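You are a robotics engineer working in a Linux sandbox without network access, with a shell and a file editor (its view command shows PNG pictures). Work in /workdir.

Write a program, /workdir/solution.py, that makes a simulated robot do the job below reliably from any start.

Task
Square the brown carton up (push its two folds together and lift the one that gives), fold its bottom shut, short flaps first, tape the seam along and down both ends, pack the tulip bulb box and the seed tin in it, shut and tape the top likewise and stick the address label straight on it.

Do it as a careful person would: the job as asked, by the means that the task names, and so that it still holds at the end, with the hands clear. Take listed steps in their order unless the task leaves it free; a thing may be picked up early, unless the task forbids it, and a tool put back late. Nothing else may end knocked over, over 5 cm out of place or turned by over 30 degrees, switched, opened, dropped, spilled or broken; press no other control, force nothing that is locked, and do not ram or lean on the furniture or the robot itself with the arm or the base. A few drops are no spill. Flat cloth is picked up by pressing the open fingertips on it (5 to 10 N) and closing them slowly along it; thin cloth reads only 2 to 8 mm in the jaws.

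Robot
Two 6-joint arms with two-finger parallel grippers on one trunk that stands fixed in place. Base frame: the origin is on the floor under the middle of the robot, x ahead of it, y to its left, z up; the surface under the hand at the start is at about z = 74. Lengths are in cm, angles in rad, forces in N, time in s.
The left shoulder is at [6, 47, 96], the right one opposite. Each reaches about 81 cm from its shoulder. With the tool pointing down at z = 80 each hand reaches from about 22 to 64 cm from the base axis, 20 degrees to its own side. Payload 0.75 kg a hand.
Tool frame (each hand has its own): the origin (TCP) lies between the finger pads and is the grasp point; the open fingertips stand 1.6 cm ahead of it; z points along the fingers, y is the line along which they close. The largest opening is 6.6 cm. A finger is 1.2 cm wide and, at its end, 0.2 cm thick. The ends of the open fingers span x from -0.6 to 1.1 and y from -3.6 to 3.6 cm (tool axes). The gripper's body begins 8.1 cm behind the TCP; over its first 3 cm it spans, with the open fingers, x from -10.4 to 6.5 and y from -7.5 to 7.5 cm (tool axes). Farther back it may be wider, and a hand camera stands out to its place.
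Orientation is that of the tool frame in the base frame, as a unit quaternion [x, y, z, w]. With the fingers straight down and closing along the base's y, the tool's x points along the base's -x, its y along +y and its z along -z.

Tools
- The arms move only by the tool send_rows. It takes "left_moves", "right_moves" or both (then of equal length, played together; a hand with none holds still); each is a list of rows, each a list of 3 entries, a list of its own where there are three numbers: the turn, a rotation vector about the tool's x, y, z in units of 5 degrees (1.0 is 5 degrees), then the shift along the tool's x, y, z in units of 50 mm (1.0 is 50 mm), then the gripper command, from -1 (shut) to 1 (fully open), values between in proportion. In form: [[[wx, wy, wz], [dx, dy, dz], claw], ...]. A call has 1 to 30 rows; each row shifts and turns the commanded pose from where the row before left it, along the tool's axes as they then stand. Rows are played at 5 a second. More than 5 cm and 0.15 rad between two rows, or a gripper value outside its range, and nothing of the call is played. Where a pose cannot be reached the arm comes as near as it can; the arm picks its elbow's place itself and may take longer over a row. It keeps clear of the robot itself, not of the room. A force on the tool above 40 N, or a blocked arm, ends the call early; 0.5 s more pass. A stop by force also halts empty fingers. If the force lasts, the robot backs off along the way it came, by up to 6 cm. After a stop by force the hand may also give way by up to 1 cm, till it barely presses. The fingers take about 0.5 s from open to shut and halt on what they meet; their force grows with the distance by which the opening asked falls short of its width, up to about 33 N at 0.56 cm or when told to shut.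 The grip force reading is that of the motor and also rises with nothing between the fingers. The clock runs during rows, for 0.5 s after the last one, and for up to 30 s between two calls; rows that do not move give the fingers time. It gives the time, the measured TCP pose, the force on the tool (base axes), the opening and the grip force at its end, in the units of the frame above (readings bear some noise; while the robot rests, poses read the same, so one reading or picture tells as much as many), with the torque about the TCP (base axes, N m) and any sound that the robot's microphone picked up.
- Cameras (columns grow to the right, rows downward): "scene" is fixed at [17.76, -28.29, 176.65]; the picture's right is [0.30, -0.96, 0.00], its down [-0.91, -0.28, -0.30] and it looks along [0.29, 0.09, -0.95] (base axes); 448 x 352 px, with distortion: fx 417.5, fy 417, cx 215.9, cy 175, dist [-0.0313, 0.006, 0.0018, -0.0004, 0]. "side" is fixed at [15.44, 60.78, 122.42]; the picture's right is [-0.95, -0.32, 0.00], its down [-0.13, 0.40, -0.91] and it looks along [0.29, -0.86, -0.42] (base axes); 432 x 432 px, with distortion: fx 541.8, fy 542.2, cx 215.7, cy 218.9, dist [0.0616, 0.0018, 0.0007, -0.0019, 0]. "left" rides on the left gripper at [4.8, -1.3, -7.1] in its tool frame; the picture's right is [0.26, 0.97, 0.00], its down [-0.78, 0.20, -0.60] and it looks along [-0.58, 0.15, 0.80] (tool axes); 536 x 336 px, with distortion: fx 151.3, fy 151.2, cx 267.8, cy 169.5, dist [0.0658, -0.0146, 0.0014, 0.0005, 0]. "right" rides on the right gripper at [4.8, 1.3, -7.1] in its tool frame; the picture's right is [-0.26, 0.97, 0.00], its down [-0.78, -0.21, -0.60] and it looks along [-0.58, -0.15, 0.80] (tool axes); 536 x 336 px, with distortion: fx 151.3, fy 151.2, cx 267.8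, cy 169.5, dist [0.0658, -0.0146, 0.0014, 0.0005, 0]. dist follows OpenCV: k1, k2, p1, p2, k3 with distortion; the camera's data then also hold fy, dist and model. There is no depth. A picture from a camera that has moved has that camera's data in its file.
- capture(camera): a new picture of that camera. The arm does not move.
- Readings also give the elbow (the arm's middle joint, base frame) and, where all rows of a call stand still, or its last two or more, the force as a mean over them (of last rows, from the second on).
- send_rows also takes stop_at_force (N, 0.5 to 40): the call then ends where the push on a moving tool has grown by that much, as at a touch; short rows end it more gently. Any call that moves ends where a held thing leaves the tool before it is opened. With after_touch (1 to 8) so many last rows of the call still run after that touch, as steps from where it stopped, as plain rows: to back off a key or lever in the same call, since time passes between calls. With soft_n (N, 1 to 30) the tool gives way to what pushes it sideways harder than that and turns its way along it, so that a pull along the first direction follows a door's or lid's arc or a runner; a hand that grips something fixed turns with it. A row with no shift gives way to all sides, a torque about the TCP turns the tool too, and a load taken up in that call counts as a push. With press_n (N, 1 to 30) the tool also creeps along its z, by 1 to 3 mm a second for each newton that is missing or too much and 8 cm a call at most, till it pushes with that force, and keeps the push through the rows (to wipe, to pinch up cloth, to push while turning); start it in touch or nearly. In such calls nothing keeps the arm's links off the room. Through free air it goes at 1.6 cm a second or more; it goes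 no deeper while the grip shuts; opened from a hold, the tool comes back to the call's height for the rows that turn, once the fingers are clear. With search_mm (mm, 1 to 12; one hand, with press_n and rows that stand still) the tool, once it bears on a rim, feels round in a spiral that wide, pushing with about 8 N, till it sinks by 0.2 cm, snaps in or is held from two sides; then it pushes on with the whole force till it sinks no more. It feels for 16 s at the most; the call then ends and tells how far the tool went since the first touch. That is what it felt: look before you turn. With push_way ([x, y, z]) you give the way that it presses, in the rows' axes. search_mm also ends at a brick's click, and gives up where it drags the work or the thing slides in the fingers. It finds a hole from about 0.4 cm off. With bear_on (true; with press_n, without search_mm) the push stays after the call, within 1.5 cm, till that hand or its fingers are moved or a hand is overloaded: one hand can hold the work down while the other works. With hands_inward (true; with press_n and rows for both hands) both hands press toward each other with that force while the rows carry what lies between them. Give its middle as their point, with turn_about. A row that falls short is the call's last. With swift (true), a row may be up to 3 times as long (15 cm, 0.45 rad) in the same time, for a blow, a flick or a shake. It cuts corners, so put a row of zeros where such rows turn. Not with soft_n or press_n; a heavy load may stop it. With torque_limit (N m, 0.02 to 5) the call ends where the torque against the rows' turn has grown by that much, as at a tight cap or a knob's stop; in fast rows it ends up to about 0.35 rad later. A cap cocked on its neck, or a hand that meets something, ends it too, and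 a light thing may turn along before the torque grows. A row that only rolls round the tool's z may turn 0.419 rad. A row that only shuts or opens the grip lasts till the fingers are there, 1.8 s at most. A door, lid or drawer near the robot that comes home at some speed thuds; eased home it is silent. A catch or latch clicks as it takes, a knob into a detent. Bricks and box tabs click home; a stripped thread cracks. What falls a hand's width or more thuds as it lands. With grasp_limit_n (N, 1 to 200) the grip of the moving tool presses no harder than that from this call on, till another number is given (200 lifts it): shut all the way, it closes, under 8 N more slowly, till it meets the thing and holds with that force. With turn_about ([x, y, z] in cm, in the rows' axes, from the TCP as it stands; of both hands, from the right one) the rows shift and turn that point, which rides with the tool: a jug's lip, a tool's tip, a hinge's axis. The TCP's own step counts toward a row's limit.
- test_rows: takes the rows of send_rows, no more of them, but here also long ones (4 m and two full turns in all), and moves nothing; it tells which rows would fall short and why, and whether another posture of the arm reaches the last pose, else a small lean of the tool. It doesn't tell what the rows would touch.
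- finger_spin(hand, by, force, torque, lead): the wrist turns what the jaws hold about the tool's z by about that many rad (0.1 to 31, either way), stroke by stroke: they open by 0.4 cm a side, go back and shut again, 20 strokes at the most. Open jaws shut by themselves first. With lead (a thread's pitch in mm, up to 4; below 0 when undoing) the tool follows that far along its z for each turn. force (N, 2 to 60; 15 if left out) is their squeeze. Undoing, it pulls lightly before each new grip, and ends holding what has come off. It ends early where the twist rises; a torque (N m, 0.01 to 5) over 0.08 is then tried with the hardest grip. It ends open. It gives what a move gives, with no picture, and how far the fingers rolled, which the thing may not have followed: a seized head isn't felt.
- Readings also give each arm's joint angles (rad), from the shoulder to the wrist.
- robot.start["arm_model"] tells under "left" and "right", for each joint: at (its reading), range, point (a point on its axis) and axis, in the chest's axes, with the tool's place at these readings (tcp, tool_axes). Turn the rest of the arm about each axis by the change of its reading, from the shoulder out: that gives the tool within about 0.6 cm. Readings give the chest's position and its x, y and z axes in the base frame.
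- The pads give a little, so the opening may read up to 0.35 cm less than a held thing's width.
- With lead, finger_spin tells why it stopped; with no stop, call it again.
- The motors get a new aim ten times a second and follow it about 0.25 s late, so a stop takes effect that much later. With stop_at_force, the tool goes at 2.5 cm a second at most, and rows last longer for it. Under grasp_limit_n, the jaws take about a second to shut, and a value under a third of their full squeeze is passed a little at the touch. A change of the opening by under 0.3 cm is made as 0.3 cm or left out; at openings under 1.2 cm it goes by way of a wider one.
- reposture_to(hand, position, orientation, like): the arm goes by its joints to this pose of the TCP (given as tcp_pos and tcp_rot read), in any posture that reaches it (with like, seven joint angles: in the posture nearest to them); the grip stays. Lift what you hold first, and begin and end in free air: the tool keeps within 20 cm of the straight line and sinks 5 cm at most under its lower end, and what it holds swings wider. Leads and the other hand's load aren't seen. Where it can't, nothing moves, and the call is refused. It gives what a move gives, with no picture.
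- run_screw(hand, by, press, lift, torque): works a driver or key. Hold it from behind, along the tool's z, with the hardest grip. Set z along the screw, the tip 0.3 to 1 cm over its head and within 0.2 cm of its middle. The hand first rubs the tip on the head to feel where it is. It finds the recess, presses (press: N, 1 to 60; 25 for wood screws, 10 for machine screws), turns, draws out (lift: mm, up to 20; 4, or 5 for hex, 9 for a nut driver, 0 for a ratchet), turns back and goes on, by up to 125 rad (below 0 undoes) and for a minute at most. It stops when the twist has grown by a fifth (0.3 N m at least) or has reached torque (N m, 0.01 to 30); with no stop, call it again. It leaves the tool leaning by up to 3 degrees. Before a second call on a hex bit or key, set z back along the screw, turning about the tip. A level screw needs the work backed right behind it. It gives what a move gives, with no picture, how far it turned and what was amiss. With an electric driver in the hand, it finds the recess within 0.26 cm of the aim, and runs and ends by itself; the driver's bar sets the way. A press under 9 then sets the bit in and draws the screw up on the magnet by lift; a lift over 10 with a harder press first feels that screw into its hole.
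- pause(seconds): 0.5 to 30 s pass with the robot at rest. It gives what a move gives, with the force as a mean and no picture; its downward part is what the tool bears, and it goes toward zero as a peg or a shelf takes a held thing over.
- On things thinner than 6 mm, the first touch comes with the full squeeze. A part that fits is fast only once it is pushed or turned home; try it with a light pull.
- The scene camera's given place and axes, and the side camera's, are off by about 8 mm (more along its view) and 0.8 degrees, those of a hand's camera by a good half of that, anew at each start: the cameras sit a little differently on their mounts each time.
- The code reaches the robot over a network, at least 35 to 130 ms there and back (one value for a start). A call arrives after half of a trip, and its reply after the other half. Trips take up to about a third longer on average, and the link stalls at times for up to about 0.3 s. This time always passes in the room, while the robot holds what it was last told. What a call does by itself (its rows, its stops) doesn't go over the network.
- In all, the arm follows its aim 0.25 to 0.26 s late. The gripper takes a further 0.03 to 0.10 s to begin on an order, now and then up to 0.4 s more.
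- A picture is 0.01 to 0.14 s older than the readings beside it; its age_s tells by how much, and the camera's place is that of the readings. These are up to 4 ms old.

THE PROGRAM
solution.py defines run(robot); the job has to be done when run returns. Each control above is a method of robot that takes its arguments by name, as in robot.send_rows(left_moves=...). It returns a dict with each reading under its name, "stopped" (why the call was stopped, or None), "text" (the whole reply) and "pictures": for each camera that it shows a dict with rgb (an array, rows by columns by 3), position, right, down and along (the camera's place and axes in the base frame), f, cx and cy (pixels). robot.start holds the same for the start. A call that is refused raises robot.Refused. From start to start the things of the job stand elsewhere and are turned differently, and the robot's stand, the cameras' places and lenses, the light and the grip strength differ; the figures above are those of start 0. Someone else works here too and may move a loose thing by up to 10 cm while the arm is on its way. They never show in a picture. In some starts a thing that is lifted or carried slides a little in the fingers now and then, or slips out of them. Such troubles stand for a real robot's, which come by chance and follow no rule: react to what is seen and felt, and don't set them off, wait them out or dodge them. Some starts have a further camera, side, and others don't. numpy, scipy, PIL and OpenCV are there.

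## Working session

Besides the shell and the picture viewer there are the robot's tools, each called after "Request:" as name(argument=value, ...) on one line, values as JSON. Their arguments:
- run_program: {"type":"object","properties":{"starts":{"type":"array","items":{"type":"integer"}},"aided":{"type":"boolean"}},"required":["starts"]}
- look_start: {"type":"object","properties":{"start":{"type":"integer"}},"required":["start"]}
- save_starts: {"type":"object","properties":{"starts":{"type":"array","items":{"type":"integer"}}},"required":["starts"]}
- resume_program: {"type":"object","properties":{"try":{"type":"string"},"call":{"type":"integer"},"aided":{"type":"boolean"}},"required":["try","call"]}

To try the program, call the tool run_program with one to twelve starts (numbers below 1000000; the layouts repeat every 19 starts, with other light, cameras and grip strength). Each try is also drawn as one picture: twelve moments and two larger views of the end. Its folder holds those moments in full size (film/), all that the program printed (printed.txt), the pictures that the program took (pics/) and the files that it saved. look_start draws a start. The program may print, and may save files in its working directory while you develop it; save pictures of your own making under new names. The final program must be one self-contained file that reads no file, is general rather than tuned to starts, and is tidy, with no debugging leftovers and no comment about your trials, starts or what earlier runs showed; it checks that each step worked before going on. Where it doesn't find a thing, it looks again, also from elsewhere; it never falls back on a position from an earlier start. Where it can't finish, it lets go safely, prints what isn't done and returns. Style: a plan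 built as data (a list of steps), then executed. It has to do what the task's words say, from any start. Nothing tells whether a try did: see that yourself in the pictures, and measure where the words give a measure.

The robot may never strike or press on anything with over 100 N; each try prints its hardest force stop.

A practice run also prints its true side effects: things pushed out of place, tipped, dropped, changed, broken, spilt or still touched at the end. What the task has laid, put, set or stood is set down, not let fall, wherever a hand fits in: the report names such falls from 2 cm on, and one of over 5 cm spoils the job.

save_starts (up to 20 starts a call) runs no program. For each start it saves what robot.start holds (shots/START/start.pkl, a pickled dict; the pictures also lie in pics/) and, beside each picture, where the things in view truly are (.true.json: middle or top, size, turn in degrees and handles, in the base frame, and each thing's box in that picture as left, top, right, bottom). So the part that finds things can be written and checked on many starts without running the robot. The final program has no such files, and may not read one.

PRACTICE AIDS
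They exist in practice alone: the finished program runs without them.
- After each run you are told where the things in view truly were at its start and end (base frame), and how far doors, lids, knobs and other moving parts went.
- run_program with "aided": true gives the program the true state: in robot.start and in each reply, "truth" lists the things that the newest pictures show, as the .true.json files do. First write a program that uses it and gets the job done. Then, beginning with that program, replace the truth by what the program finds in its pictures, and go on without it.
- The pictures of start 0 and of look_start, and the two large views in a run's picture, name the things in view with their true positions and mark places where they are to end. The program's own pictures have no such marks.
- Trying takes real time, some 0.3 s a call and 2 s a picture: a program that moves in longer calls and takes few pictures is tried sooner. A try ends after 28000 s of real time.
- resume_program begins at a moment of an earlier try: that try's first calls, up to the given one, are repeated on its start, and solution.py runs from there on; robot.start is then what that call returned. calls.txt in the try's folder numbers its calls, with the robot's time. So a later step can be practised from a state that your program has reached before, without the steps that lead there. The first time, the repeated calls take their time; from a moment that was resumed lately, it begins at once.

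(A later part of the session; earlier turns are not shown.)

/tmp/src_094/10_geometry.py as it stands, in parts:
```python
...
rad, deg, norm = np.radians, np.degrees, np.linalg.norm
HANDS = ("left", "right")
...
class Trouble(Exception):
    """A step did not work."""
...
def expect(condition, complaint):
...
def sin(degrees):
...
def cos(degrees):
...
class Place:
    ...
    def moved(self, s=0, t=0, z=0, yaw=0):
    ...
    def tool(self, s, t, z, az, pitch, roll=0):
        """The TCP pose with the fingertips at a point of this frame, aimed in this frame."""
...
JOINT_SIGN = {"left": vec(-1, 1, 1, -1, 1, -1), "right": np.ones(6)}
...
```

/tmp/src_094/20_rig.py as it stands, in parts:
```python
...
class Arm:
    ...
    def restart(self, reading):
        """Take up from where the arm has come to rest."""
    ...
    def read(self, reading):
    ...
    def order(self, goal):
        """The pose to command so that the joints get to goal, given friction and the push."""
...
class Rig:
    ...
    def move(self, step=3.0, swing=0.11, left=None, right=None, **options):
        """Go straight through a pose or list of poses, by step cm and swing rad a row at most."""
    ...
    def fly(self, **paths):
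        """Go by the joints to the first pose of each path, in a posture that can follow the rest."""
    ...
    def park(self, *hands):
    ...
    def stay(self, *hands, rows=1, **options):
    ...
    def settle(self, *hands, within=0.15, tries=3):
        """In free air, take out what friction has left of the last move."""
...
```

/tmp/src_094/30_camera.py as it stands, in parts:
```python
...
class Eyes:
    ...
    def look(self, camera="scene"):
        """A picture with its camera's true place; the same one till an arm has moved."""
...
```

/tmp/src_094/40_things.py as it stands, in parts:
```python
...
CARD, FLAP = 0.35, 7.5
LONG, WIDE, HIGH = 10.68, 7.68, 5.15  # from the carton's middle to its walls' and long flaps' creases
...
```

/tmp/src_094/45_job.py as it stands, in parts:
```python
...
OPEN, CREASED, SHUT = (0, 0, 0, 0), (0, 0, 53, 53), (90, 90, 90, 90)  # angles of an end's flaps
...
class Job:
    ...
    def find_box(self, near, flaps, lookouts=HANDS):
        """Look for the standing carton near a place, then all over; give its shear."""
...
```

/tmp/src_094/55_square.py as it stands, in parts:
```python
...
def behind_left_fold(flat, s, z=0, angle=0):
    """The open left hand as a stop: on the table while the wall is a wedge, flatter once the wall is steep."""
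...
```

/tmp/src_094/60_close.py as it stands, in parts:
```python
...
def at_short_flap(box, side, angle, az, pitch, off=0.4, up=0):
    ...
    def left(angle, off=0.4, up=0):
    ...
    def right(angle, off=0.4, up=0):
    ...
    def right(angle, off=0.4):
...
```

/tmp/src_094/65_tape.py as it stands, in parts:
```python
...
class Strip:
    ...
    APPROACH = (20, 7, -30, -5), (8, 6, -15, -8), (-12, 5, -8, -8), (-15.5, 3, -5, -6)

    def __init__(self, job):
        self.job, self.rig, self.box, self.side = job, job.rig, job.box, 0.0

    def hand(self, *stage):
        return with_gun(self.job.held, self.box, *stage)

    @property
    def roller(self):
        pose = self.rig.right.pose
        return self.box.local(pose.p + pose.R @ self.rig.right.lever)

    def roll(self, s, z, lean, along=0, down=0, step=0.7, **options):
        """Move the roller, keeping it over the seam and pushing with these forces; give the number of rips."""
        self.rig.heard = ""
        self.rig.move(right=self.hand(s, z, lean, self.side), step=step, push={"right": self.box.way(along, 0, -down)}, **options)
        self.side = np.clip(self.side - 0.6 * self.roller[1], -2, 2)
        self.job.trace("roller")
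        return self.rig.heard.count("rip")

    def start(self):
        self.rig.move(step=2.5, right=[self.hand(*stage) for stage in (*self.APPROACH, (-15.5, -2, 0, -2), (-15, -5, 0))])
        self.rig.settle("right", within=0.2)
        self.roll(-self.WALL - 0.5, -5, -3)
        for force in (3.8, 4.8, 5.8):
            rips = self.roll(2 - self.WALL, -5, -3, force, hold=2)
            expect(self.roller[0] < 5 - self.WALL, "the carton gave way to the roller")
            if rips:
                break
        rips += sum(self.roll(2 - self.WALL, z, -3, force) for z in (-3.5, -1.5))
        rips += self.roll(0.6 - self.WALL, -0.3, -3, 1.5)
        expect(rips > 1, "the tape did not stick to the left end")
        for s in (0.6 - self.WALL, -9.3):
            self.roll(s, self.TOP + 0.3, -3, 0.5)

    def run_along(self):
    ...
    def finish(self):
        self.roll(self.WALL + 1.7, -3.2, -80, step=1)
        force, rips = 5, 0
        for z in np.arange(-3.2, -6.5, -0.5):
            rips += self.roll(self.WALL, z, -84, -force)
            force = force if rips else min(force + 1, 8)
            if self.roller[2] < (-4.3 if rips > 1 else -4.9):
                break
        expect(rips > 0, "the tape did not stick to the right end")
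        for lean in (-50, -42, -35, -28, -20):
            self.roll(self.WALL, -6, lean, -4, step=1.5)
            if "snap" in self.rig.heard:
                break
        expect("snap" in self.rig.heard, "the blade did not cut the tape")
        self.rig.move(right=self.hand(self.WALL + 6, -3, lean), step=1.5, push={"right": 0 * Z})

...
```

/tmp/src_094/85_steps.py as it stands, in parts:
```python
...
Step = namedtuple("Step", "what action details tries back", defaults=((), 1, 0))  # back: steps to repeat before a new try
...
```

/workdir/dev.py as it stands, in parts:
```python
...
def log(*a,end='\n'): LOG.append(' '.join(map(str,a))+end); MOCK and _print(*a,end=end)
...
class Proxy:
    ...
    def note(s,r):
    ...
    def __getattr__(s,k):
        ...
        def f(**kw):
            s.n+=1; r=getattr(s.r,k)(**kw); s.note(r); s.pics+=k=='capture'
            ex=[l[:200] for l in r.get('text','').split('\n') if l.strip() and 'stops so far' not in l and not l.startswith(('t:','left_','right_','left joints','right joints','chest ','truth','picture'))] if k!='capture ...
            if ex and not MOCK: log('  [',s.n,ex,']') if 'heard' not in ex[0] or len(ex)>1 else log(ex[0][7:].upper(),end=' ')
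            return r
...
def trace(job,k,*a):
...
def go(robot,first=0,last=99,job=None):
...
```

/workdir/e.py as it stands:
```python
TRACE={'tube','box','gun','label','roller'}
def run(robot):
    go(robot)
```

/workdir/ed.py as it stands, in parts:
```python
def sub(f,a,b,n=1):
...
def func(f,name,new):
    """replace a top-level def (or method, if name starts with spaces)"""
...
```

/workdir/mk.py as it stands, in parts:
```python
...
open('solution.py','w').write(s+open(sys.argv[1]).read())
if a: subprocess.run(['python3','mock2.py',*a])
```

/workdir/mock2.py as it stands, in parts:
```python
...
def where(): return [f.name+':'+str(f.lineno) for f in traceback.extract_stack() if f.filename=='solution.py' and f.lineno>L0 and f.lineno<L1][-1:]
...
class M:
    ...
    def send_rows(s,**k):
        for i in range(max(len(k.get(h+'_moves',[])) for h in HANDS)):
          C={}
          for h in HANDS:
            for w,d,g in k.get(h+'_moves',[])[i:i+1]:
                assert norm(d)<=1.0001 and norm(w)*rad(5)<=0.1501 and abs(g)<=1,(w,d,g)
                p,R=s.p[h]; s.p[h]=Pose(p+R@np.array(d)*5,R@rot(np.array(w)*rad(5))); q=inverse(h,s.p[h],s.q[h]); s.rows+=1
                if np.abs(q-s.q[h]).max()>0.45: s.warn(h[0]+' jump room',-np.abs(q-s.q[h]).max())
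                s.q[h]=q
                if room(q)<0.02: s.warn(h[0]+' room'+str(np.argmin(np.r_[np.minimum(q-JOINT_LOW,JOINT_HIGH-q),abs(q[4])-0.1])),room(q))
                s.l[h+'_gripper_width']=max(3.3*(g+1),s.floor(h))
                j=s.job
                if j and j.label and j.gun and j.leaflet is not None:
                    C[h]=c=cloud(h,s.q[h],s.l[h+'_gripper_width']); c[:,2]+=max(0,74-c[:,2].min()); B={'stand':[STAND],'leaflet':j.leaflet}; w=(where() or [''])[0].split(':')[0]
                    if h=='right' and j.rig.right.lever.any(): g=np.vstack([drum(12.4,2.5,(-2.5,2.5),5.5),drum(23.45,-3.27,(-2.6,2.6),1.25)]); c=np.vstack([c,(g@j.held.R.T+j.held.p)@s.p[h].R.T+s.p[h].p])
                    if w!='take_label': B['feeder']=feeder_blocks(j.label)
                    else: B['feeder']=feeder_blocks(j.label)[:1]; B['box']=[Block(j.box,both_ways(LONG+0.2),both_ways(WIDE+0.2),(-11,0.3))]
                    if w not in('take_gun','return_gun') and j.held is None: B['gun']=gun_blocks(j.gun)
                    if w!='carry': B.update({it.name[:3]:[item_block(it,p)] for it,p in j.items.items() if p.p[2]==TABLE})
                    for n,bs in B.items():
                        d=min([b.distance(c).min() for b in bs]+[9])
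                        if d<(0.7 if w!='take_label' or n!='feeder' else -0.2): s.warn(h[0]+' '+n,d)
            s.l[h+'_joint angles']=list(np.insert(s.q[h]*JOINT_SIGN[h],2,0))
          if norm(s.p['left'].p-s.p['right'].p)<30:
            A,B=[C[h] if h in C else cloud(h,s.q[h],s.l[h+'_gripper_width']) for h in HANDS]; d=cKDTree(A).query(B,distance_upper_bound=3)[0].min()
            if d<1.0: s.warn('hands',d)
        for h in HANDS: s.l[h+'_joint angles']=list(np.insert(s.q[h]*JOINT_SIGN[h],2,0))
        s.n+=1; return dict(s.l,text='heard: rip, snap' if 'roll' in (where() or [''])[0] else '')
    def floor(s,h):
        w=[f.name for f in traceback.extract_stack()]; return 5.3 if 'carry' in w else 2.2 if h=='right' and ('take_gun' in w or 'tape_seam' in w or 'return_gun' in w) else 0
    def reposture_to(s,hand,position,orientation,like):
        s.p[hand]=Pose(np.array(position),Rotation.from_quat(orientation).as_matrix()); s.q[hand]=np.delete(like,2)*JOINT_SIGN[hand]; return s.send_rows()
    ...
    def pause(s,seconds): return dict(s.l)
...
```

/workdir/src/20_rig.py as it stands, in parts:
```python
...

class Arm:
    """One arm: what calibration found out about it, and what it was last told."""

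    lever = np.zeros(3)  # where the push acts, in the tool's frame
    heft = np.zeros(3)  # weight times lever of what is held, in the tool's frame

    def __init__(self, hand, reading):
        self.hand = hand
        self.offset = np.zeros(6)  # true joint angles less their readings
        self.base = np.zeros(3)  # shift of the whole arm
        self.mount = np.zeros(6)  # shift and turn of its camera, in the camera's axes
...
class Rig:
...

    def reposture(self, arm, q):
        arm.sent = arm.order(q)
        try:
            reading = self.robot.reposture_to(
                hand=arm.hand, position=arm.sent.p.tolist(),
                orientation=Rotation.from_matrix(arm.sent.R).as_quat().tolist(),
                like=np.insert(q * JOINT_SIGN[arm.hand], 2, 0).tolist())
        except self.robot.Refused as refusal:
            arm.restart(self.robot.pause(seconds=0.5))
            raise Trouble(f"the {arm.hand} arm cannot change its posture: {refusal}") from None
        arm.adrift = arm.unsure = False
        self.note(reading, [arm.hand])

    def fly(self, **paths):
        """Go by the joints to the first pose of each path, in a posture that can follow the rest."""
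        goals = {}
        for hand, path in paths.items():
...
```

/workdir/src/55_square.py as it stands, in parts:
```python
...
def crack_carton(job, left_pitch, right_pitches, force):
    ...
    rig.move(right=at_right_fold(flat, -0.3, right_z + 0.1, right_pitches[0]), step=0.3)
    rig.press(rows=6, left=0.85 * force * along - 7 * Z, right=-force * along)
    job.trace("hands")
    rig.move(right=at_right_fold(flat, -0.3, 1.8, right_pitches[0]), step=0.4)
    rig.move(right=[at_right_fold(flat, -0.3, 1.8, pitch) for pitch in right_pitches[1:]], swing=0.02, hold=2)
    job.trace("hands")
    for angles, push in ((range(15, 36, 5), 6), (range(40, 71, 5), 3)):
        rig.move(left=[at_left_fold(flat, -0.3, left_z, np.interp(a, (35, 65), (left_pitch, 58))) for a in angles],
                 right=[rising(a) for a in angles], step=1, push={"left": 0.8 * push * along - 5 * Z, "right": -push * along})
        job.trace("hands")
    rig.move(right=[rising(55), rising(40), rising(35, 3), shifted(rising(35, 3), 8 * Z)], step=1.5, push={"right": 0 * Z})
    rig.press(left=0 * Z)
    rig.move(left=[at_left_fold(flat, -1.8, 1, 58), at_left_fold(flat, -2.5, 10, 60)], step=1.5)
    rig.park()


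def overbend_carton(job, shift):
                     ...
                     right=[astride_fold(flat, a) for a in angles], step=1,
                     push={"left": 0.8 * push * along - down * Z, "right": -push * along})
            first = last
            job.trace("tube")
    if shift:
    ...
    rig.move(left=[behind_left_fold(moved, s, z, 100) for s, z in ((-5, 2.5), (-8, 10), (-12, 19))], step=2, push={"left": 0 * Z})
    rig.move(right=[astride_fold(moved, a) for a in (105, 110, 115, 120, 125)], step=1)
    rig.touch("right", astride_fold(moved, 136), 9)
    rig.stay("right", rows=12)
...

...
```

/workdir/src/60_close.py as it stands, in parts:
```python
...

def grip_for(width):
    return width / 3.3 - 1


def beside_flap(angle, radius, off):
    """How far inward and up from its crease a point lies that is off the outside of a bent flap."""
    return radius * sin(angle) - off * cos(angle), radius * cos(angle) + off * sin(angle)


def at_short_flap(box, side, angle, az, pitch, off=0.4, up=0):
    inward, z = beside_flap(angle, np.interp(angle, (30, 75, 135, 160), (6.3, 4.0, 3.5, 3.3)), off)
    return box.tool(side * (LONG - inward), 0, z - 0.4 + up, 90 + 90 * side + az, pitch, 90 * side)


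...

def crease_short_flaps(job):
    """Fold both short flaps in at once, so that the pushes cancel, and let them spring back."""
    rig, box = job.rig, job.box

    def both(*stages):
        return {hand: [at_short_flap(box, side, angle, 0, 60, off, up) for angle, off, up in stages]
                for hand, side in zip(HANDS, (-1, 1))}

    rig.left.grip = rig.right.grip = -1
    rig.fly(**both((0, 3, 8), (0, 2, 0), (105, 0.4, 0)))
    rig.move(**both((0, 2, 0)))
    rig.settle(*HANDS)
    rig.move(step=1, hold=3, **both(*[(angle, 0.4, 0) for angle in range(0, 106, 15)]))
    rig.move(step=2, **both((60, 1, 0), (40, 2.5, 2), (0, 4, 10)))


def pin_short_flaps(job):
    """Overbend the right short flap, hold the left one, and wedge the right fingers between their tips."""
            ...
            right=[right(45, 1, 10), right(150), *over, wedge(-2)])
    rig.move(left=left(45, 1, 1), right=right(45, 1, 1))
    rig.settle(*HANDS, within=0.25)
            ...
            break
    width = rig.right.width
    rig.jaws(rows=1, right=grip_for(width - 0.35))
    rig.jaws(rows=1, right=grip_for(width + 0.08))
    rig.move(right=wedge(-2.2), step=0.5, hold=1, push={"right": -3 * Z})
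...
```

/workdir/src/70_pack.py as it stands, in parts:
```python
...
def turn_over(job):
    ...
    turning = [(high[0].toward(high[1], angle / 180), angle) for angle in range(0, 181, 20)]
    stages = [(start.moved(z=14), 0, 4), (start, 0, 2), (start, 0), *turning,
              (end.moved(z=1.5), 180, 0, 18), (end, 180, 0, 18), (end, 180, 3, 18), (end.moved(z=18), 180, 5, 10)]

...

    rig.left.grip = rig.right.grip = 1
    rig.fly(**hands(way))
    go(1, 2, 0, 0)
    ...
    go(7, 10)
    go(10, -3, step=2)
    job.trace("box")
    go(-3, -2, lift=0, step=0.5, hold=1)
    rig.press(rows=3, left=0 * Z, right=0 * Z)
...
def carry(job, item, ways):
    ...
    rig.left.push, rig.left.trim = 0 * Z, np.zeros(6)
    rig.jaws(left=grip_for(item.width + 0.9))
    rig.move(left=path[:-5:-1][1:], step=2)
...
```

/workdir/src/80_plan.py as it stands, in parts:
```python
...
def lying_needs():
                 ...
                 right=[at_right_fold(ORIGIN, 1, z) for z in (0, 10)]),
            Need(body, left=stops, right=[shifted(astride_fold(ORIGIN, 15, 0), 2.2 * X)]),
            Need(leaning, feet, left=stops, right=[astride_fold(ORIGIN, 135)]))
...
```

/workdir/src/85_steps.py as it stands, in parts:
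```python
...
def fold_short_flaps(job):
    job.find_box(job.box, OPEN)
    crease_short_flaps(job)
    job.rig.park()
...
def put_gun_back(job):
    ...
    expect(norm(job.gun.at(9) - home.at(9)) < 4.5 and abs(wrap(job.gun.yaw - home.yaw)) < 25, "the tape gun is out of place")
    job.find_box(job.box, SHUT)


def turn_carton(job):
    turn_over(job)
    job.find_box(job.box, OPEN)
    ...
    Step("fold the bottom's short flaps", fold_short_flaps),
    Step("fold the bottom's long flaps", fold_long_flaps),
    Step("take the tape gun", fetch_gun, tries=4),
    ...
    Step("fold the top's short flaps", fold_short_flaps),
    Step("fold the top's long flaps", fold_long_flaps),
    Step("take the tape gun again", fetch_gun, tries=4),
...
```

```bash
cd /workdir && cat > /tmp/p.py <<'E'
from ed import *
func('55','astride_fold','''
def span_at(angle):
    """The right jaws open along with the fold, or it wedges between the fingertips."""
    return np.interp(angle, (55, 100, 125), (4.9, 6.2, 6.6))


def astride_fold(flat, angle, sink=0.8):
    """The open right hand, with one finger on the top wall and the other outside the raised right fold."""
    depth = np.interp(angle, (40, 65), (2.2, 1.5))
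    pitch = deg(np.arccos(depth / span_at(angle)))
    back = span_at(angle) / 2 * sin(pitch) + depth / np.tan(rad(max(angle, pitch)))
    s, z = 2 * (LONG + WIDE * cos(angle)) + 0.15, CARD + 2 * WIDE * sin(angle)
    return flat.tool(s - back, 0, z - sink - depth / 2, 180, pitch, 90)
''')
sub('55','''    rig.left.grip = rig.right.grip = 1
    rig.fly(left=[behind_left_fold(flat, -3, 7, 90)''','''    rig.left.grip, rig.right.grip = 1, grip_for(span_at(first))
    rig.fly(left=[behind_left_fold(flat, -3, 7, 90)''')
sub('55','''for a in angles], step=1,
                     push={"left": 0.8 * push * along - down''','''for a in angles], step=1, grip={"right": grip_for(span_at(last))},
                     push={"left": 0.8 * push * along - down''')
sub('55','''(105, 110, 115, 120, 125)], step=1)''','''(105, 110, 115, 120, 125)], step=1, grip={"right": 1})''')
func('60','grip_for','')
sub('20','''

class Arm:''','''

def grip_for(width):
    return width / 3.3 - 1


class Arm:''')
sub('60','def at_short_flap(box, side, angle, az, pitch, off=0.4, up=0):','def at_short_flap(box, side, angle, az, pitch, off=0.4, up=0, roll=90):')
sub('60','pitch, 90 * side)','pitch, roll * side)')
func('60','crease_short_flaps','''
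def crease_short_flaps(job):
    """Fold both short flaps in at once, so that the pushes cancel; the spread fingertips keep the walls square."""
    rig, box = job.rig, job.box

    def both(*stages):
        return {hand: [at_short_flap(box, side, angle, 0, 60, off, up, 0) for angle, off, up in stages]
                for hand, side in zip(HANDS, (-1, 1))}

    rig.left.grip = rig.right.grip = 1
    rig.fly(**both((0, 3, 8), (0, 2, 0), (96, 0.5, 0)))
    rig.move(**both((0, 2, 0)))
    rig.settle(*HANDS)
    rig.move(step=1, hold=5, **both(*[(angle, 0.5, 0) for angle in range(0, 97, 16)]))
    job.trace("box")
    rig.move(step=2, **both((60, 1, 0), (40, 2.5, 2), (0, 4, 10)))
''')
sub('60','''    rig.move(left=left(45, 1, 1), right=right(45, 1, 1))''','''    rig.move(left=left(40, 1, 1), right=right(40, 1, 1))''')
sub('60','''    width = rig.right.width
''','''    width = rig.right.width
    expect(width < 5.8, "the fingers did not catch the short flaps")
''')
func('20','    reposture','''
    def reposture(self, arm, q):
        arm.sent = arm.order(q)
        for _ in range(3):
            try:
                reading = self.robot.reposture_to(
                    hand=arm.hand, position=arm.sent.p.tolist(),
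                    orientation=Rotation.from_matrix(arm.sent.R).as_quat().tolist(),
                    like=np.insert(q * JOINT_SIGN[arm.hand], 2, 0).tolist())
            except self.robot.Refused:
                continue
            arm.adrift = arm.unsure = False
            return self.note(reading, [arm.hand])
        arm.restart(self.robot.pause(seconds=0.5))
        raise Trouble(f"the {arm.hand} arm cannot change its posture")
''')
sub('70','''*turning,
              (end.moved(z=1.5), 180, 0, 18), (end, 180, 0, 18)''','''*turning, (end.moved(z=6), 180),
              (end.moved(z=1.5), 180, 0, 18), (end, 180, 0, 18)''')
sub('70','''    go(10, -3, step=2)
    job.trace("box")
''','''    go(10, -4, step=2)
    job.trace("box")
    go(-4, -3, step=0.6)
    job.trace("box")
''')
sub('70','lift=0, step=0.5','lift=0, step=0.4')
func('65','    start','''
    def start(self):
        self.rig.move(step=2.5, right=[self.hand(*stage) for stage in (*self.APPROACH, (-15.5, -2, 0, -2), (-15, -5, 0))])
        self.rig.settle("right", within=0.2)
        self.roll(-self.WALL - 0.5, -5, -3)
        force, rips = 3.8, 0
        for z in (-5, -4.5, -4, -3.3, -1.5):
            rips += self.roll(2 - self.WALL, z, -3, force, hold=int(not rips))
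            expect(self.roller[0] - 7 * self.pried < 4 - self.WALL, "the carton gave way to the roller")
            force = force if rips else min(force + 0.5, 5)
        rips += self.roll(0.6 - self.WALL, -0.3, -3, 1.5)
        expect(rips > 1, "the tape did not stick to the left end")
        for s in (0.6 - self.WALL, -9.3):
            self.roll(s, self.TOP + 0.3, -3, 0.5)
''')
sub('65','''    def roll(self''','''    @property
    def pried(self):
        """How far the handle has forced the jaws apart."""
        return self.rig.right.width - self.width

    def roll(self''')
sub('65','self.job, self.rig, self.box, self.side = job, job.rig, job.box, 0.0','self.job, self.rig, self.box = job, job.rig, job.box\n        self.side, self.width = 0.0, job.rig.right.width')
sub('65','''        self.roll(self.WALL + 1.7, -3.2, -80, step=1)
        force, rips = 5, 0
        for z in np.arange(-3.2, -6.5, -0.5):
            rips += self.roll(self.WALL, z, -84, -force)
            force = force if rips else min(force + 1, 8)
            if self.roller[2] < (-4.3 if rips > 1 else -4.9):
                break
''','''        self.roll(self.WALL + 1.7, -1, -80, step=1)
        force, rips = 5, 0
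        for z in np.arange(-1, -6.5, -0.5):
            rips += self.roll(self.WALL, z, -84, -force)
            force = force if rips else min(force + 0.5, 8)
            if rips > 2 or self.roller[2] < -4.6:
                break
''')
sub('65','self.roll(self.WALL, -6, lean, -4, step=1.5)','self.roll(self.WALL, z - 1.3, lean, -4, step=1.5)')
open('src/65_tape.py','a').write('''

def tape_at_ends(job):
    """How far (cm) the tape runs down each end wall, as the hand cameras see it."""
    rig, box = job.rig, job.box
    rig.left.grip = rig.right.grip = 1
    rig.fly(**{hand: box.tool(side * (LONG + 5), 0, 3, 90 + 90 * side, 65) for hand, side in zip(HANDS, (-1, 1))})
    rig.stay(*HANDS, rows=2)
    pictures = [job.eyes.look(hand) for hand in HANDS]
    rig.park()
''')
sub('85','''    job.find_box(job.box, SHUT)


def turn_c''','''    job.find_box(job.box, SHUT)
    tape_at_ends(job)


def turn_c''')
sub('85','''    Step("fold the bottom's long flaps", fold_long_flaps),''','''    Step("fold the bottom's long flaps", fold_long_flaps, tries=3, back=1),''')
sub('85','''    Step("fold the top's long flaps", fold_long_flaps),''','''    Step("fold the top's long flaps", fold_long_flaps, tries=3, back=1),''')
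sub('dev.py','''s.n+=1; r=getattr(s.r,k)(**kw); s.note(r)''','''s.n+=1
            try: r=getattr(s.r,k)(**kw)
            except s.Refused as e: log('  REFUSED',s.n,k,kw.get('hand'),np.round(s.last[kw['hand']+'_joint angles'],2) if 'hand' in kw else '',np.round(kw.get('like',0),2),e); raise
            s.note(r)''')
E
python3 -c "exec(open('/tmp/p.py').read())" && python3 mk.py e.py 0 2 & sleep 1; cd /workdir; sed -n 196,253p src/30_camera.py; wait
```

```text
    def camera(self, arm, q):
        tool, mount = arm.true(q), self.mounts[arm.hand]
        R = tool.R @ mount.R
        return Pose(tool.p + tool.R @ mount.p + R @ arm.mount[:3], R @ rot(arm.mount[3:]))

    def look(self, camera="scene"):
        """A picture with its camera's true place; the same one till an arm has moved."""
        moves, picture = self.latest.get(camera, (None, None))
        if moves == self.rig.moves:
            return picture
        picture = self.capture(camera)
        self.latest[camera] = self.rig.moves, picture
        if camera == "scene":
            picture.nudge(self.scene_error)
            picture.covered = not all(arm.parked for arm in self.rig.arms.values())
        else:
            picture.p, picture.R = self.camera(self.rig.arms[camera], self.joints(camera, picture))
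        return picture

    def survey(self, hand):
        """Find the hand camera's place, as the scene camera has it, in many postures."""
        scene, shots = self.capture("scene"), []
        for q in SURVEY[hand]:
            self.rig.swing(**{hand: vec(*q)})
            self.rig.stay(hand, rows=2)
            picture = self.capture(hand)
            shots.append((picture, self.joints(hand, picture)))
        self.rig.swing(**{hand: PARK[hand]})
        points, usable = table_map(scene)
        fits = [(picture, q, register(scene, picture, points, usable)) for picture, q in shots]
        return [(hand, q, Pose(picture.p, picture.R), H) for picture, q, H in fits if H is not None]

    def calibrate(self, views):
        """Fit the joints' offsets and the cameras' errors to surveyed views; give each view's misfit."""
        spread = np.r_[0.5, 0.5, 0.8, rad([0.5] * 3), np.tile(
            np.r_[rad([1.2, 0.4, 0.4, 3, 2, 2]), [0.15] * 3, 0.35, 0.35, 0.6, rad([0.35] * 3)], 2)]
        slack = np.diag(vec(0.1, 0.1, 0.1, 0.002, 0.002, 0.002) ** 2)
        terms = [(np.linalg.solve(H[:6, :6], H[:6, 6:]),
                  np.linalg.cholesky(np.linalg.inv(np.linalg.inv(H[:6, :6]) + slack)).T) for *_, H in views]

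        def errors(x):
            self.scene_error, *parts = np.split(x * spread, [6, 12, 15, 21, 27, 30])
            for i, arm in enumerate(self.rig.arms.values()):
                arm.offset, arm.base, arm.mount = parts[3 * i:3 * i + 3]
            found = []
            for (hand, q, seen, _), (coupling, weight) in zip(views, terms):
                model = self.camera(self.rig.arms[hand], q)
                error = np.r_[model.p - seen.p, rotvec(model.R @ seen.R.T)]
                found.append(weight @ (error + coupling @ self.scene_error))
            return np.array(found)

        x, trust = np.zeros(len(spread)), np.ones((len(views), 1))
        for _ in range(4):
            x = least_squares(lambda v: np.r_[(trust * errors(v)).ravel(), v], x, method="lm", xtol=1e-3).x
            misfit = (errors(x) ** 2).sum(1)
            trust = (1 + misfit[:, None] / 20) ** -0.5
        return misfit
0 calls 191 rows 1814 11s {'7.stand_carton r stand': 0.5, '9.let_go hands': 0.7} Trouble with 'fold the bottom's long flaps': the fingers did not catch the short flaps Trouble with 'fold the bottom's long flaps': the fingers did not catch the short flaps Trouble with 'fold the bottom's long flaps': the fingers did not catch the short flaps GAVE UP at 9
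2 calls 192 rows 1795 12s {'9.let_go hands': 0.7} Trouble with 'fold the bottom's long flaps': the fingers did not catch the short flaps Trouble with 'fold the bottom's long flaps': the fingers did not catch the short flaps Trouble with 'fold the bottom's long flaps': the fingers did not catch the short flaps GAVE UP at 9
```

```bash
cd /workdir && python3 - <<'E'
from ed import *
sub('mock2.py',"s.l[h+'_gripper_width']=max(3.3*(g+1),s.floor(h))","s.l[h+'_gripper_width']=min(max(3.3*(g+1),s.floor(h)),4.4 if 'pin_short' in (where() or [''])[0] else 9)")
E
python3 mk.py e.py; (python3 mock2.py 0 2 & python3 mock2.py 13 11; wait)
```

```text
13 calls 422 rows 3149 15s {'6.overbend_carton l room6': 0.01, '16.shift_carton l stand': 0.7, '20.shift_hold l room1': 0.01, '20.tape_seam l room1': 0.01}
11 calls 433 rows 3314 16s {'2.carry l feeder': -0.1, '13.go l stand': 0.7, '22.shift_carton l room6': 0.02}
0 calls 432 rows 3341 15s {'7.stand_carton r stand': 0.5}
2 calls 419 rows 3128 16s {'23.take_label l box': 0.1}
```

Request:
run_program(starts=[2,13,7,1,3,5], aided=true)

```text
start 2: the program ran to its end; ended at 270 s after 164 calls; force stops 2, the hardest at 40 N; side effects: none; picture: runs/097_start2/film.png
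truly, at the start (base frame, cm): brown carton middle [38.5, -20.2, 74.2], turned -79.0 degrees; tulip bulb box middle [35.2, -0.4, 77.5], turned 172.0 degrees; brown carton inside top [34.1, -21.0, 81.8], turned -79.0 degrees; seed tin middle [40.1, 13.6, 77.7], turned 23.0 degrees; address label middle [47.0, 0.7, 81.5], turned -97.0 degrees; label feeder middle [49.6, 0.4, 77.7], turned -97.0 degrees; brown carton left bottom flap middle [29.6, -18.8, 74.8], turned to 0.0 degrees (shut 90.0, open 0.0); brown carton left wall middle [38.0, -17.2, 74.8], turned to 2.0 degrees (shut 90.0, open 0.0); brown carton front bottom flap middle [29.8, -21.8, 74.2], turned to 0.0 degrees (shut 90.0, open 0.0); brown carton back bottom flap middle [32.5, -36.6, 75.1], turned to 0.0 degrees (shut 90.0, open 0.0); brown carton back wall middle [41.2, -34.9, 75.1], turned to 178.0 degrees (shut 90.0, open 0.0); brown carton left top flap middle [46.3, -15.7, 74.8], turned to 0.0 degrees (shut 90.0, open 0.0); brown carton front top flap middle [47.2, -18.6, 74.2], turned to 0.0 degrees (shut 90.0, open 0.0); brown carton right bottom flap middle [33.4, -39.5, 74.4], turned to -0.0 degrees (shut 90.0, open 0.0); brown carton right wall middle [41.8, -37.9, 74.4], turned to 2.0 degrees (shut 90.0, open 0.0); brown carton back top flap middle [50.0, -33.3, 75.1], turned to 0.0 degrees (shut 90.0, open 0.0)
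truly, at the end (base frame, cm): tulip bulb box middle [43.7, 25.6, 77.5], turned 170.0 degrees; brown carton inside top [29.1, -15.7, 81.8], turned -93.0 degrees; seed tin middle [45.5, 16.3, 77.7], turned 23.0 degrees; address label middle [47.0, 0.7, 81.5], turned -97.0 degrees; red tape gun middle [39.4, -52.8, 76.9], turned -2.0 degrees; brown carton right bottom flap middle [24.1, -33.0, 77.0], turned to -0.0 degrees (shut 90.0, open 0.0); brown carton back bottom flap middle [23.9, -29.3, 80.2], turned to 0.0 degrees (shut 90.0, open 0.0); brown carton right wall middle [32.6, -33.5, 77.0], turned to 22.0 degrees (shut 90.0, open 0.0); brown carton back wall middle [32.8, -29.8, 80.2], turned to 158.0 degrees (shut 90.0, open 0.0)
truly, parts that move: brown carton left bottom flap turns from 90 (shut) to 0 (open) degrees: 0 at the start, 0 to 0 on the way, 0 at the end; brown carton left wall turns from 90 (shut) to 0 (open) degrees: 2 at the start, 2 to 70.4 on the way, 22 at the end; brown carton front bottom flap turns from 90 (shut) to 0 (open) degrees: 0 at the start, 0 to 0.1 on the way, 0.1 at the end; brown carton back bottom flap turns from 90 (shut) to 0 (open) degrees: 0 at the start, 0 to 0 on the way, 0 at the end; brown carton back wall turns from 90 (shut) to 0 (open) degrees: 178 at the start, 109.6 to 178 on the way, 158 at the end; brown carton left top flap turns from 90 (shut) to 0 (open) degrees: 0 at the start, 0 to 0 on the way, -0 at the end; brown carton front top flap turns from 90 (shut) to 0 (open) degrees: 0 at the start, 0 to 0 on the way, 0 at the end; brown carton right bottom flap turns from 90 (shut) to 0 (open) degrees: -0 at the start, -0 to -0 on the way, -0 at the end
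Trouble with 'square the carton up': stopped in row 4 (left hand): the force on the tool passed its limit at 40 N (the readings are from after the stop); the commanded pose is now the measured one
Trouble with 'square the carton up': stopped in row 4 (left hand): the force on the tool passed its limit at 40 N (the readings are from after the stop); the commanded pose is now the measured one
GAVE UP at 6

start 13: the program ran to its end; ended at 393 s after 239 calls; force stops 1, the hardest at 46 N; side effects: none; picture: runs/097_start13/film.png
truly, at the start (base frame, cm): brown carton middle [30.0, -22.0, 74.2], turned -90.0 degrees; tulip bulb box middle [24.3, -0.1, 77.5], turned -107.0 degrees; brown carton inside top [25.5, -22.0, 81.8], turned -90.0 degrees; seed tin middle [35.9, 10.0, 77.7], turned -171.0 degrees; address label middle [44.0, 1.5, 81.5], turned -90.0 degrees; label feeder middle [46.6, 1.5, 77.7], turned -90.0 degrees; brown carton left top flap middle [38.5, -19.0, 74.8], turned to 0.0 degrees (shut 90.0, open 0.0); brown carton left wall middle [30.0, -19.0, 74.8], turned to 2.0 degrees (shut 90.0, open 0.0); brown carton front top flap middle [38.9, -22.0, 74.2], turned to 0.0 degrees (shut 90.0, open 0.0); brown carton left bottom flap middle [21.5, -19.0, 74.8], turned to 0.0 degrees (shut 90.0, open 0.0); brown carton back wall middle [30.0, -37.0, 75.1], turned to 178.0 degrees (shut 90.0, open 0.0); brown carton front bottom flap middle [21.1, -22.0, 74.2], turned to 0.0 degrees (shut 90.0, open 0.0); brown carton back top flap middle [38.9, -37.0, 75.1], turned to 0.0 degrees (shut 90.0, open 0.0); brown carton back bottom flap middle [21.1, -37.0, 75.1], turned to 0.0 degrees (shut 90.0, open 0.0); brown carton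 right wall middle [30.0, -40.0, 74.4], turned to 2.0 degrees (shut 90.0, open 0.0); brown carton right top flap middle [38.5, -40.0, 74.4], turned to -0.0 degrees (shut 90.0, open 0.0)
truly, at the end (base frame, cm): brown carton middle [24.0, -13.5, 86.6], turned -88.0 degrees; tulip bulb box middle [47.9, 17.7, 77.5], turned -106.0 degrees; brown carton inside top [31.7, -13.3, 91.1], turned -88.0 degrees; seed tin middle [37.9, 25.8, 77.7], turned -173.0 degrees; address label middle [44.0, 1.5, 81.5], turned -90.0 degrees; red tape gun middle [33.9, -60.1, 76.9], turned 10.0 degrees; brown carton right bottom flap middle [32.1, -24.5, 95.1], turned to -0.0 degrees (shut 90.0, open 0.0); brown carton right wall middle [32.1, -24.5, 86.6], turned to 85.5 degrees (shut 90.0, open 0.0)
truly, parts that move: brown carton left top flap turns from 90 (shut) to 0 (open) degrees: 0 at the start, 0 to 8.8 on the way, 0.9 at the end; brown carton left wall turns from 90 (shut) to 0 (open) degrees: 2 at the start, 2 to 135 on the way, 85.5 at the end; brown carton front top flap turns from 90 (shut) to 0 (open) degrees: 0 at the start, 0 to 1.2 on the way, 1.2 at the end; brown carton left bottom flap turns from 90 (shut) to 0 (open) degrees: 0 at the start, 0 to 0 on the way, 0 at the end; brown carton back wall turns from 90 (shut) to 0 (open) degrees: 178 at the start, 45 to 178 on the way, 94.5 at the end; brown carton front bottom flap turns from 90 (shut) to 0 (open) degrees: 0 at the start, 0 to 0.2 on the way, 0.2 at the end; brown carton back top flap turns from 90 (shut) to 0 (open) degrees: 0 at the start, 0 to 1.1 on the way, 1.1 at the end; brown carton back bottom flap turns from 90 (shut) to 0 (open) degrees: 0 at the start, -5.1 to 1.3 on the way, 0.3 at the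 end
Trouble with 'slide the flat carton to where there is room': stopped in row 2 (right hand): the force on the tool passed its limit at 46 N (the readings are from after the stop); the commanded pose is now the measured one
Trouble with 'slide the flat carton to where there is room': the flat carton did not come along
Trouble with 'stand the carton bottom up': the standing carton is not to be seen
GAVE UP at 7

start 7: the program ran to its end; ended at 597 s after 382 calls; force stops 1, the hardest at 46 N; side effects: none; picture: runs/097_start7/film.png
truly, at the start (base frame, cm): brown carton middle [35.8, -10.6, 74.2], turned -88.0 degrees; tulip bulb box middle [29.3, 10.2, 77.5], turned 1.0 degrees; brown carton inside top [31.4, -10.8, 81.8], turned -88.0 degrees; seed tin middle [27.2, 18.5, 77.7], turned -98.0 degrees; address label middle [48.2, 11.4, 81.5], turned -112.0 degrees; label feeder middle [50.6, 10.4, 77.7], turned -112.0 degrees; brown carton left wall middle [35.7, -7.6, 74.8], turned to 2.0 degrees (shut 90.0, open 0.0); brown carton left bottom flap middle [27.2, -7.9, 74.8], turned to 0.0 degrees (shut 90.0, open 0.0); brown carton front bottom flap middle [26.9, -10.9, 74.2], turned to 0.0 degrees (shut 90.0, open 0.0); brown carton left top flap middle [44.2, -7.2, 74.8], turned to 0.0 degrees (shut 90.0, open 0.0); brown carton front top flap middle [44.7, -10.2, 74.2], turned to 0.0 degrees (shut 90.0, open 0.0); brown carton back wall middle [36.4, -25.6, 75.1], turned to 178.0 degrees (shut 90.0, open 0.0); brown carton back bottom flap middle [27.5, -25.9, 75.1], turned to 0.0 degrees (shut 90.0, open 0.0); brown carton back top flap middle [45.3, -25.2, 75.1], turned to 0.0 degrees (shut 90.0, open 0.0); leaflet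 middle [71.6, -12.0, 87.3], turned -90.0 degrees
truly, at the end (base frame, cm): brown carton middle [43.9, -0.5, 79.3], turned -73.0 degrees; tulip bulb box middle [48.2, 24.0, 77.5], turned 1.0 degrees; brown carton inside top [36.6, -2.8, 74.8], turned -73.0 degrees; seed tin middle [33.7, 30.3, 77.7], turned -98.0 degrees; address label middle [48.2, 11.4, 81.5], turned -112.0 degrees; red tape gun middle [36.1, -49.4, 76.9], turned 18.0 degrees; brown carton left top flap middle [33.5, 7.0, 87.7], turned to 1.2 degrees (shut 90.0, open 0.0)
truly, parts that move: brown carton left wall turns from 90 (shut) to 0 (open) degrees: 2 at the start, 2 to 135 on the way, 88.1 at the end; brown carton left bottom flap turns from 90 (shut) to 0 (open) degrees: 0 at the start, 0 to 92.1 on the way, 89.7 at the end; brown carton front bottom flap turns from 90 (shut) to 0 (open) degrees: 0 at the start, -9.6 to 90.3 on the way, 89.9 at the end; brown carton left top flap turns from 90 (shut) to 0 (open) degrees: 0 at the start, 0 to 1.5 on the way, 1.2 at the end; brown carton front top flap turns from 90 (shut) to 0 (open) degrees: 0 at the start, 0 to 6.8 on the way, 1.1 at the end; brown carton back wall turns from 90 (shut) to 0 (open) degrees: 178 at the start, 45 to 178 on the way, 91.9 at the end; brown carton back bottom flap turns from 90 (shut) to 0 (open) degrees: 0 at the start, -10.9 to 90.3 on the way, 90 at the end; brown carton back top flap turns from 90 (shut) to 0 (open) degrees: 0 at the start, -4.8 to 1.6 on the way, 0.2 at the end
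Trouble with 'turn the carton over': stopped in row 8 (left hand): the force on the tool passed its limit at 46 N (the readings are from after the stop); the commanded pose is now the measured one
GAVE UP at 13

start 1: the program ran to its end; ended at 540 s after 346 calls; force stops 0; side effects: none; picture: runs/097_start1/film.png
truly, at the start (base frame, cm): tulip bulb box middle [40.5, -3.3, 77.5], turned -2.0 degrees; brown carton inside top [40.5, -22.0, 81.8], turned -90.0 degrees; seed tin middle [47.4, 8.4, 77.7], turned -31.0 degrees; address label middle [59.0, 1.5, 81.5], turned -90.0 degrees; brown carton back wall middle [45.0, -37.0, 75.1], turned to 178.0 degrees (shut 90.0, open 0.0); brown carton back bottom flap middle [36.1, -37.0, 75.1], turned to 0.0 degrees (shut 90.0, open 0.0); brown carton right wall middle [45.0, -40.0, 74.4], turned to 2.0 degrees (shut 90.0, open 0.0); brown carton back top flap middle [53.9, -37.0, 75.1], turned to 0.0 degrees (shut 90.0, open 0.0); brown carton right bottom flap middle [36.5, -40.0, 74.4], turned to -0.0 degrees (shut 90.0, open 0.0); brown carton right top flap middle [53.5, -40.0, 74.4], turned to -0.0 degrees (shut 90.0, open 0.0); brown carton left wall middle [45.0, -19.0, 74.8], turned to 2.0 degrees (shut 90.0, open 0.0); brown carton front bottom flap middle [36.1, -22.0, 74.2], turned to 0.0 degrees (shut 90.0, open 0.0); brown carton left bottom flap middle [36.5, -19.0, 74.8], turned to 0.0 degrees (shut 90.0, open 0.0); brown carton front top flap middle [53.9, -22.0, 74.2], turned to 0.0 degrees (shut 90.0, open 0.0); brown carton left top flap middle [53.5, -19.0, 74.8], turned to 0.0 degrees (shut 90.0, open 0.0); red tape gun middle [48.9, -60.1, 76.9], turned 10.0 degrees
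truly, at the end (base frame, cm): brown carton middle [35.1, -15.0, 86.6], turned -45.0 degrees; tulip bulb box middle [49.7, 24.1, 77.5], turned -2.0 degrees; brown carton inside top [40.5, -9.6, 91.1], turned -45.0 degrees; seed tin middle [49.4, 14.3, 77.7], turned -31.0 degrees; address label middle [59.0, 1.5, 81.5], turned -90.0 degrees
truly, parts that move: brown carton back wall turns from 90 (shut) to 0 (open) degrees: 178 at the start, 45 to 178 on the way, 92.6 at the end; brown carton back bottom flap turns from 90 (shut) to 0 (open) degrees: 0 at the start, -6.5 to 90.4 on the way, 53.2 at the end; brown carton right wall turns from 90 (shut) to 0 (open) degrees: 2 at the start, 2 to 135 on the way, 87.4 at the end; brown carton back top flap turns from 90 (shut) to 0 (open) degrees: 0 at the start, -15.5 to 5.6 on the way, -5 at the end; brown carton right bottom flap turns from 90 (shut) to 0 (open) degrees: -0 at the start, -0 to 131.5 on the way, 88.8 at the end; brown carton right top flap turns from 90 (shut) to 0 (open) degrees: -0 at the start, -0 to 0.3 on the way, 0.3 at the end; brown carton left wall turns from 90 (shut) to 0 (open) degrees: 2 at the start, 2 to 135 on the way, 87.4 at the end; brown carton front bottom flap turns from 90 (shut) to 0 (open) degrees: 0 at the start, 0 to 90.4 on the way, 52.8 at the end
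Trouble with 'stand the tulip bulb box out of the way': the tulip bulb box has been moved
Trouble with 'tape the bottom': the tape did not stick to the seam
Trouble with 'take the tape gun': the right hand cannot work at [ 42. -64.  98.]
Trouble with 'take the tape gun': the right hand cannot work at [ 42. -64.  98.]
Trouble with 'take the tape gun': the right hand cannot work at [ 42. -64.  98.]
Trouble with 'take the tape gun': the right hand cannot work at [ 42. -64.  98.]
GAVE UP at 10

start 3: the program ran to its end; ended at 440 s after 268 calls; force stops 1, the hardest at 40 N; side effects: none; picture: runs/097_start3/film.png
truly, at the start (base frame, cm): tulip bulb box middle [36.4, 3.7, 77.5], turned 53.0 degrees; brown carton inside top [44.4, -15.0, 81.8], turned -101.0 degrees; seed tin middle [31.9, 22.2, 77.7], turned -168.0 degrees; address label middle [52.2, 4.2, 81.5], turned -99.0 degrees; label feeder middle [54.7, 3.8, 77.7], turned -99.0 degrees; brown carton front bottom flap middle [40.0, -14.1, 74.2], turned to 0.0 degrees (shut 90.0, open 0.0); brown carton left bottom flap middle [41.0, -11.3, 74.8], turned to 0.0 degrees (shut 90.0, open 0.0); brown carton back bottom flap middle [37.1, -28.8, 75.1], turned to 0.0 degrees (shut 90.0, open 0.0); brown carton right bottom flap middle [36.9, -31.9, 74.4], turned to -0.0 degrees (shut 90.0, open 0.0); brown carton left wall middle [49.3, -12.9, 74.8], turned to 2.0 degrees (shut 90.0, open 0.0); brown carton back wall middle [45.8, -30.6, 75.1], turned to 178.0 degrees (shut 90.0, open 0.0); brown carton right wall middle [45.2, -33.5, 74.4], turned to 2.0 degrees (shut 90.0, open 0.0); brown carton left top flap middle [57.7, -14.6, 74.8], turned to 0.0 degrees (shut 90.0, open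 0.0); brown carton front top flap middle [57.5, -17.6, 74.2], turned to 0.0 degrees (shut 90.0, open 0.0); brown carton back top flap middle [54.5, -32.3, 75.1], turned to 0.0 degrees (shut 90.0, open 0.0)
truly, at the end (base frame, cm): brown carton middle [27.1, -11.0, 86.6], turned -83.0 degrees; tulip bulb box middle [51.6, 21.6, 77.5], turned 52.0 degrees; brown carton inside top [34.7, -10.0, 91.1], turned -83.0 degrees; seed tin middle [31.8, 29.6, 77.7], turned -168.0 degrees; address label middle [52.2, 4.2, 81.5], turned -99.0 degrees; red tape gun middle [43.9, -51.2, 76.9], turned 16.0 degrees
truly, parts that move: brown carton front bottom flap turns from 90 (shut) to 0 (open) degrees: 0 at the start, -2.9 to 1 on the way, -1.3 at the end; brown carton left bottom flap turns from 90 (shut) to 0 (open) degrees: 0 at the start, -1.9 to 85.3 on the way, 15.8 at the end; brown carton back bottom flap turns from 90 (shut) to 0 (open) degrees: 0 at the start, -6.6 to 2.1 on the way, -0.4 at the end; brown carton right bottom flap turns from 90 (shut) to 0 (open) degrees: -0 at the start, -0 to 20.3 on the way, 14 at the end; brown carton left wall turns from 90 (shut) to 0 (open) degrees: 2 at the start, 2 to 135 on the way, 80.6 at the end; brown carton back wall turns from 90 (shut) to 0 (open) degrees: 178 at the start, 45 to 178 on the way, 99.4 at the end; brown carton right wall turns from 90 (shut) to 0 (open) degrees: 2 at the start, 2 to 135 on the way, 80.6 at the end; brown carton left top flap turns from 90 (shut) to 0 (open) degrees: 0 at the start, 0 to 0.5 on the way, 0.5 at the end
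Trouble with 'slide the flat carton to where there is room': the flat carton did not come along
Trouble with 'push the folds together and lift one': stopped in row 6 (left hand): the force on the tool passed its limit at 40 N (the readings are from after the stop); the commanded pose is now the measured one
Trouble with 'fold the bottom's long flaps': the fingers did not catch the short flaps
Trouble with 'fold the bottom's short flaps': the standing carton is not to be seen
GAVE UP at 8

start 5: the program ran to its end; ended at 1061 s after 709 calls; force stops 0; side effects: none; picture: runs/097_start5/film.png
truly, at the start (base frame, cm): brown carton middle [38.9, -20.7, 74.2], turned -83.0 degrees; tulip bulb box middle [37.7, 1.1, 77.5], turned -22.0 degrees; brown carton inside top [34.5, -21.3, 81.8], turned -83.0 degrees; seed tin middle [34.9, 12.7, 77.7], turned 31.0 degrees; address label middle [59.1, 3.6, 81.5], turned -65.0 degrees; brown carton back bottom flap middle [31.8, -36.7, 75.1], turned to 0.0 degrees (shut 90.0, open 0.0); brown carton back wall middle [40.6, -35.6, 75.1], turned to 178.0 degrees (shut 90.0, open 0.0); brown carton left wall middle [38.5, -17.7, 74.8], turned to 2.0 degrees (shut 90.0, open 0.0); label feeder middle [61.5, 4.7, 77.7], turned -65.0 degrees; brown carton front bottom flap middle [30.1, -21.8, 74.2], turned to 0.0 degrees (shut 90.0, open 0.0); brown carton right bottom flap middle [32.6, -39.6, 74.4], turned to -0.0 degrees (shut 90.0, open 0.0); brown carton left bottom flap middle [30.1, -18.7, 74.8], turned to 0.0 degrees (shut 90.0, open 0.0); brown carton left top flap middle [47.0, -16.8, 74.8], turned to 0.0 degrees (shut 90.0, open 0.0); brown carton back top flap middle [49.5, -34.6,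 75.1], turned to 0.0 degrees (shut 90.0, open 0.0); brown carton front top flap middle [47.7, -19.7, 74.2], turned to 0.0 degrees (shut 90.0, open 0.0); red tape gun middle [42.5, -56.2, 76.9], turned 11.0 degrees
truly, at the end (base frame, cm): brown carton middle [48.2, -9.6, 79.2], turned -55.0 degrees; tulip bulb box middle [42.2, -14.1, 77.8], turned 34.0 degrees; brown carton inside top [42.0, -14.0, 74.8], turned -55.0 degrees; seed tin middle [40.3, -8.9, 78.5], turned 143.0 degrees; address label middle [44.8, -11.7, 84.5], turned -147.0 degrees; red tape gun middle [43.1, -55.9, 76.9], turned 13.0 degrees
truly, parts that move: brown carton back bottom flap turns from 90 (shut) to 0 (open) degrees: 0 at the start, -6.9 to 90.3 on the way, 90 at the end; brown carton back wall turns from 90 (shut) to 0 (open) degrees: 178 at the start, 45 to 178 on the way, 91.4 at the end; brown carton left wall turns from 90 (shut) to 0 (open) degrees: 2 at the start, 2 to 135 on the way, 88.6 at the end; brown carton front bottom flap turns from 90 (shut) to 0 (open) degrees: 0 at the start, 0 to 90.4 on the way, 90 at the end; brown carton right bottom flap turns from 90 (shut) to 0 (open) degrees: -0 at the start, -0 to 133.1 on the way, 89.7 at the end; brown carton left bottom flap turns from 90 (shut) to 0 (open) degrees: 0 at the start, 0 to 92.9 on the way, 89.7 at the end; brown carton left top flap turns from 90 (shut) to 0 (open) degrees: 0 at the start, -1.4 to 95.7 on the way, 89.9 at the end; brown carton back top flap turns from 90 (shut) to 0 (open) degrees: 0 at the start, -4.5 to 90.3 on the way, 90.2 at the end
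Trouble with 'make room at the label feeder': the carton did not come along
```

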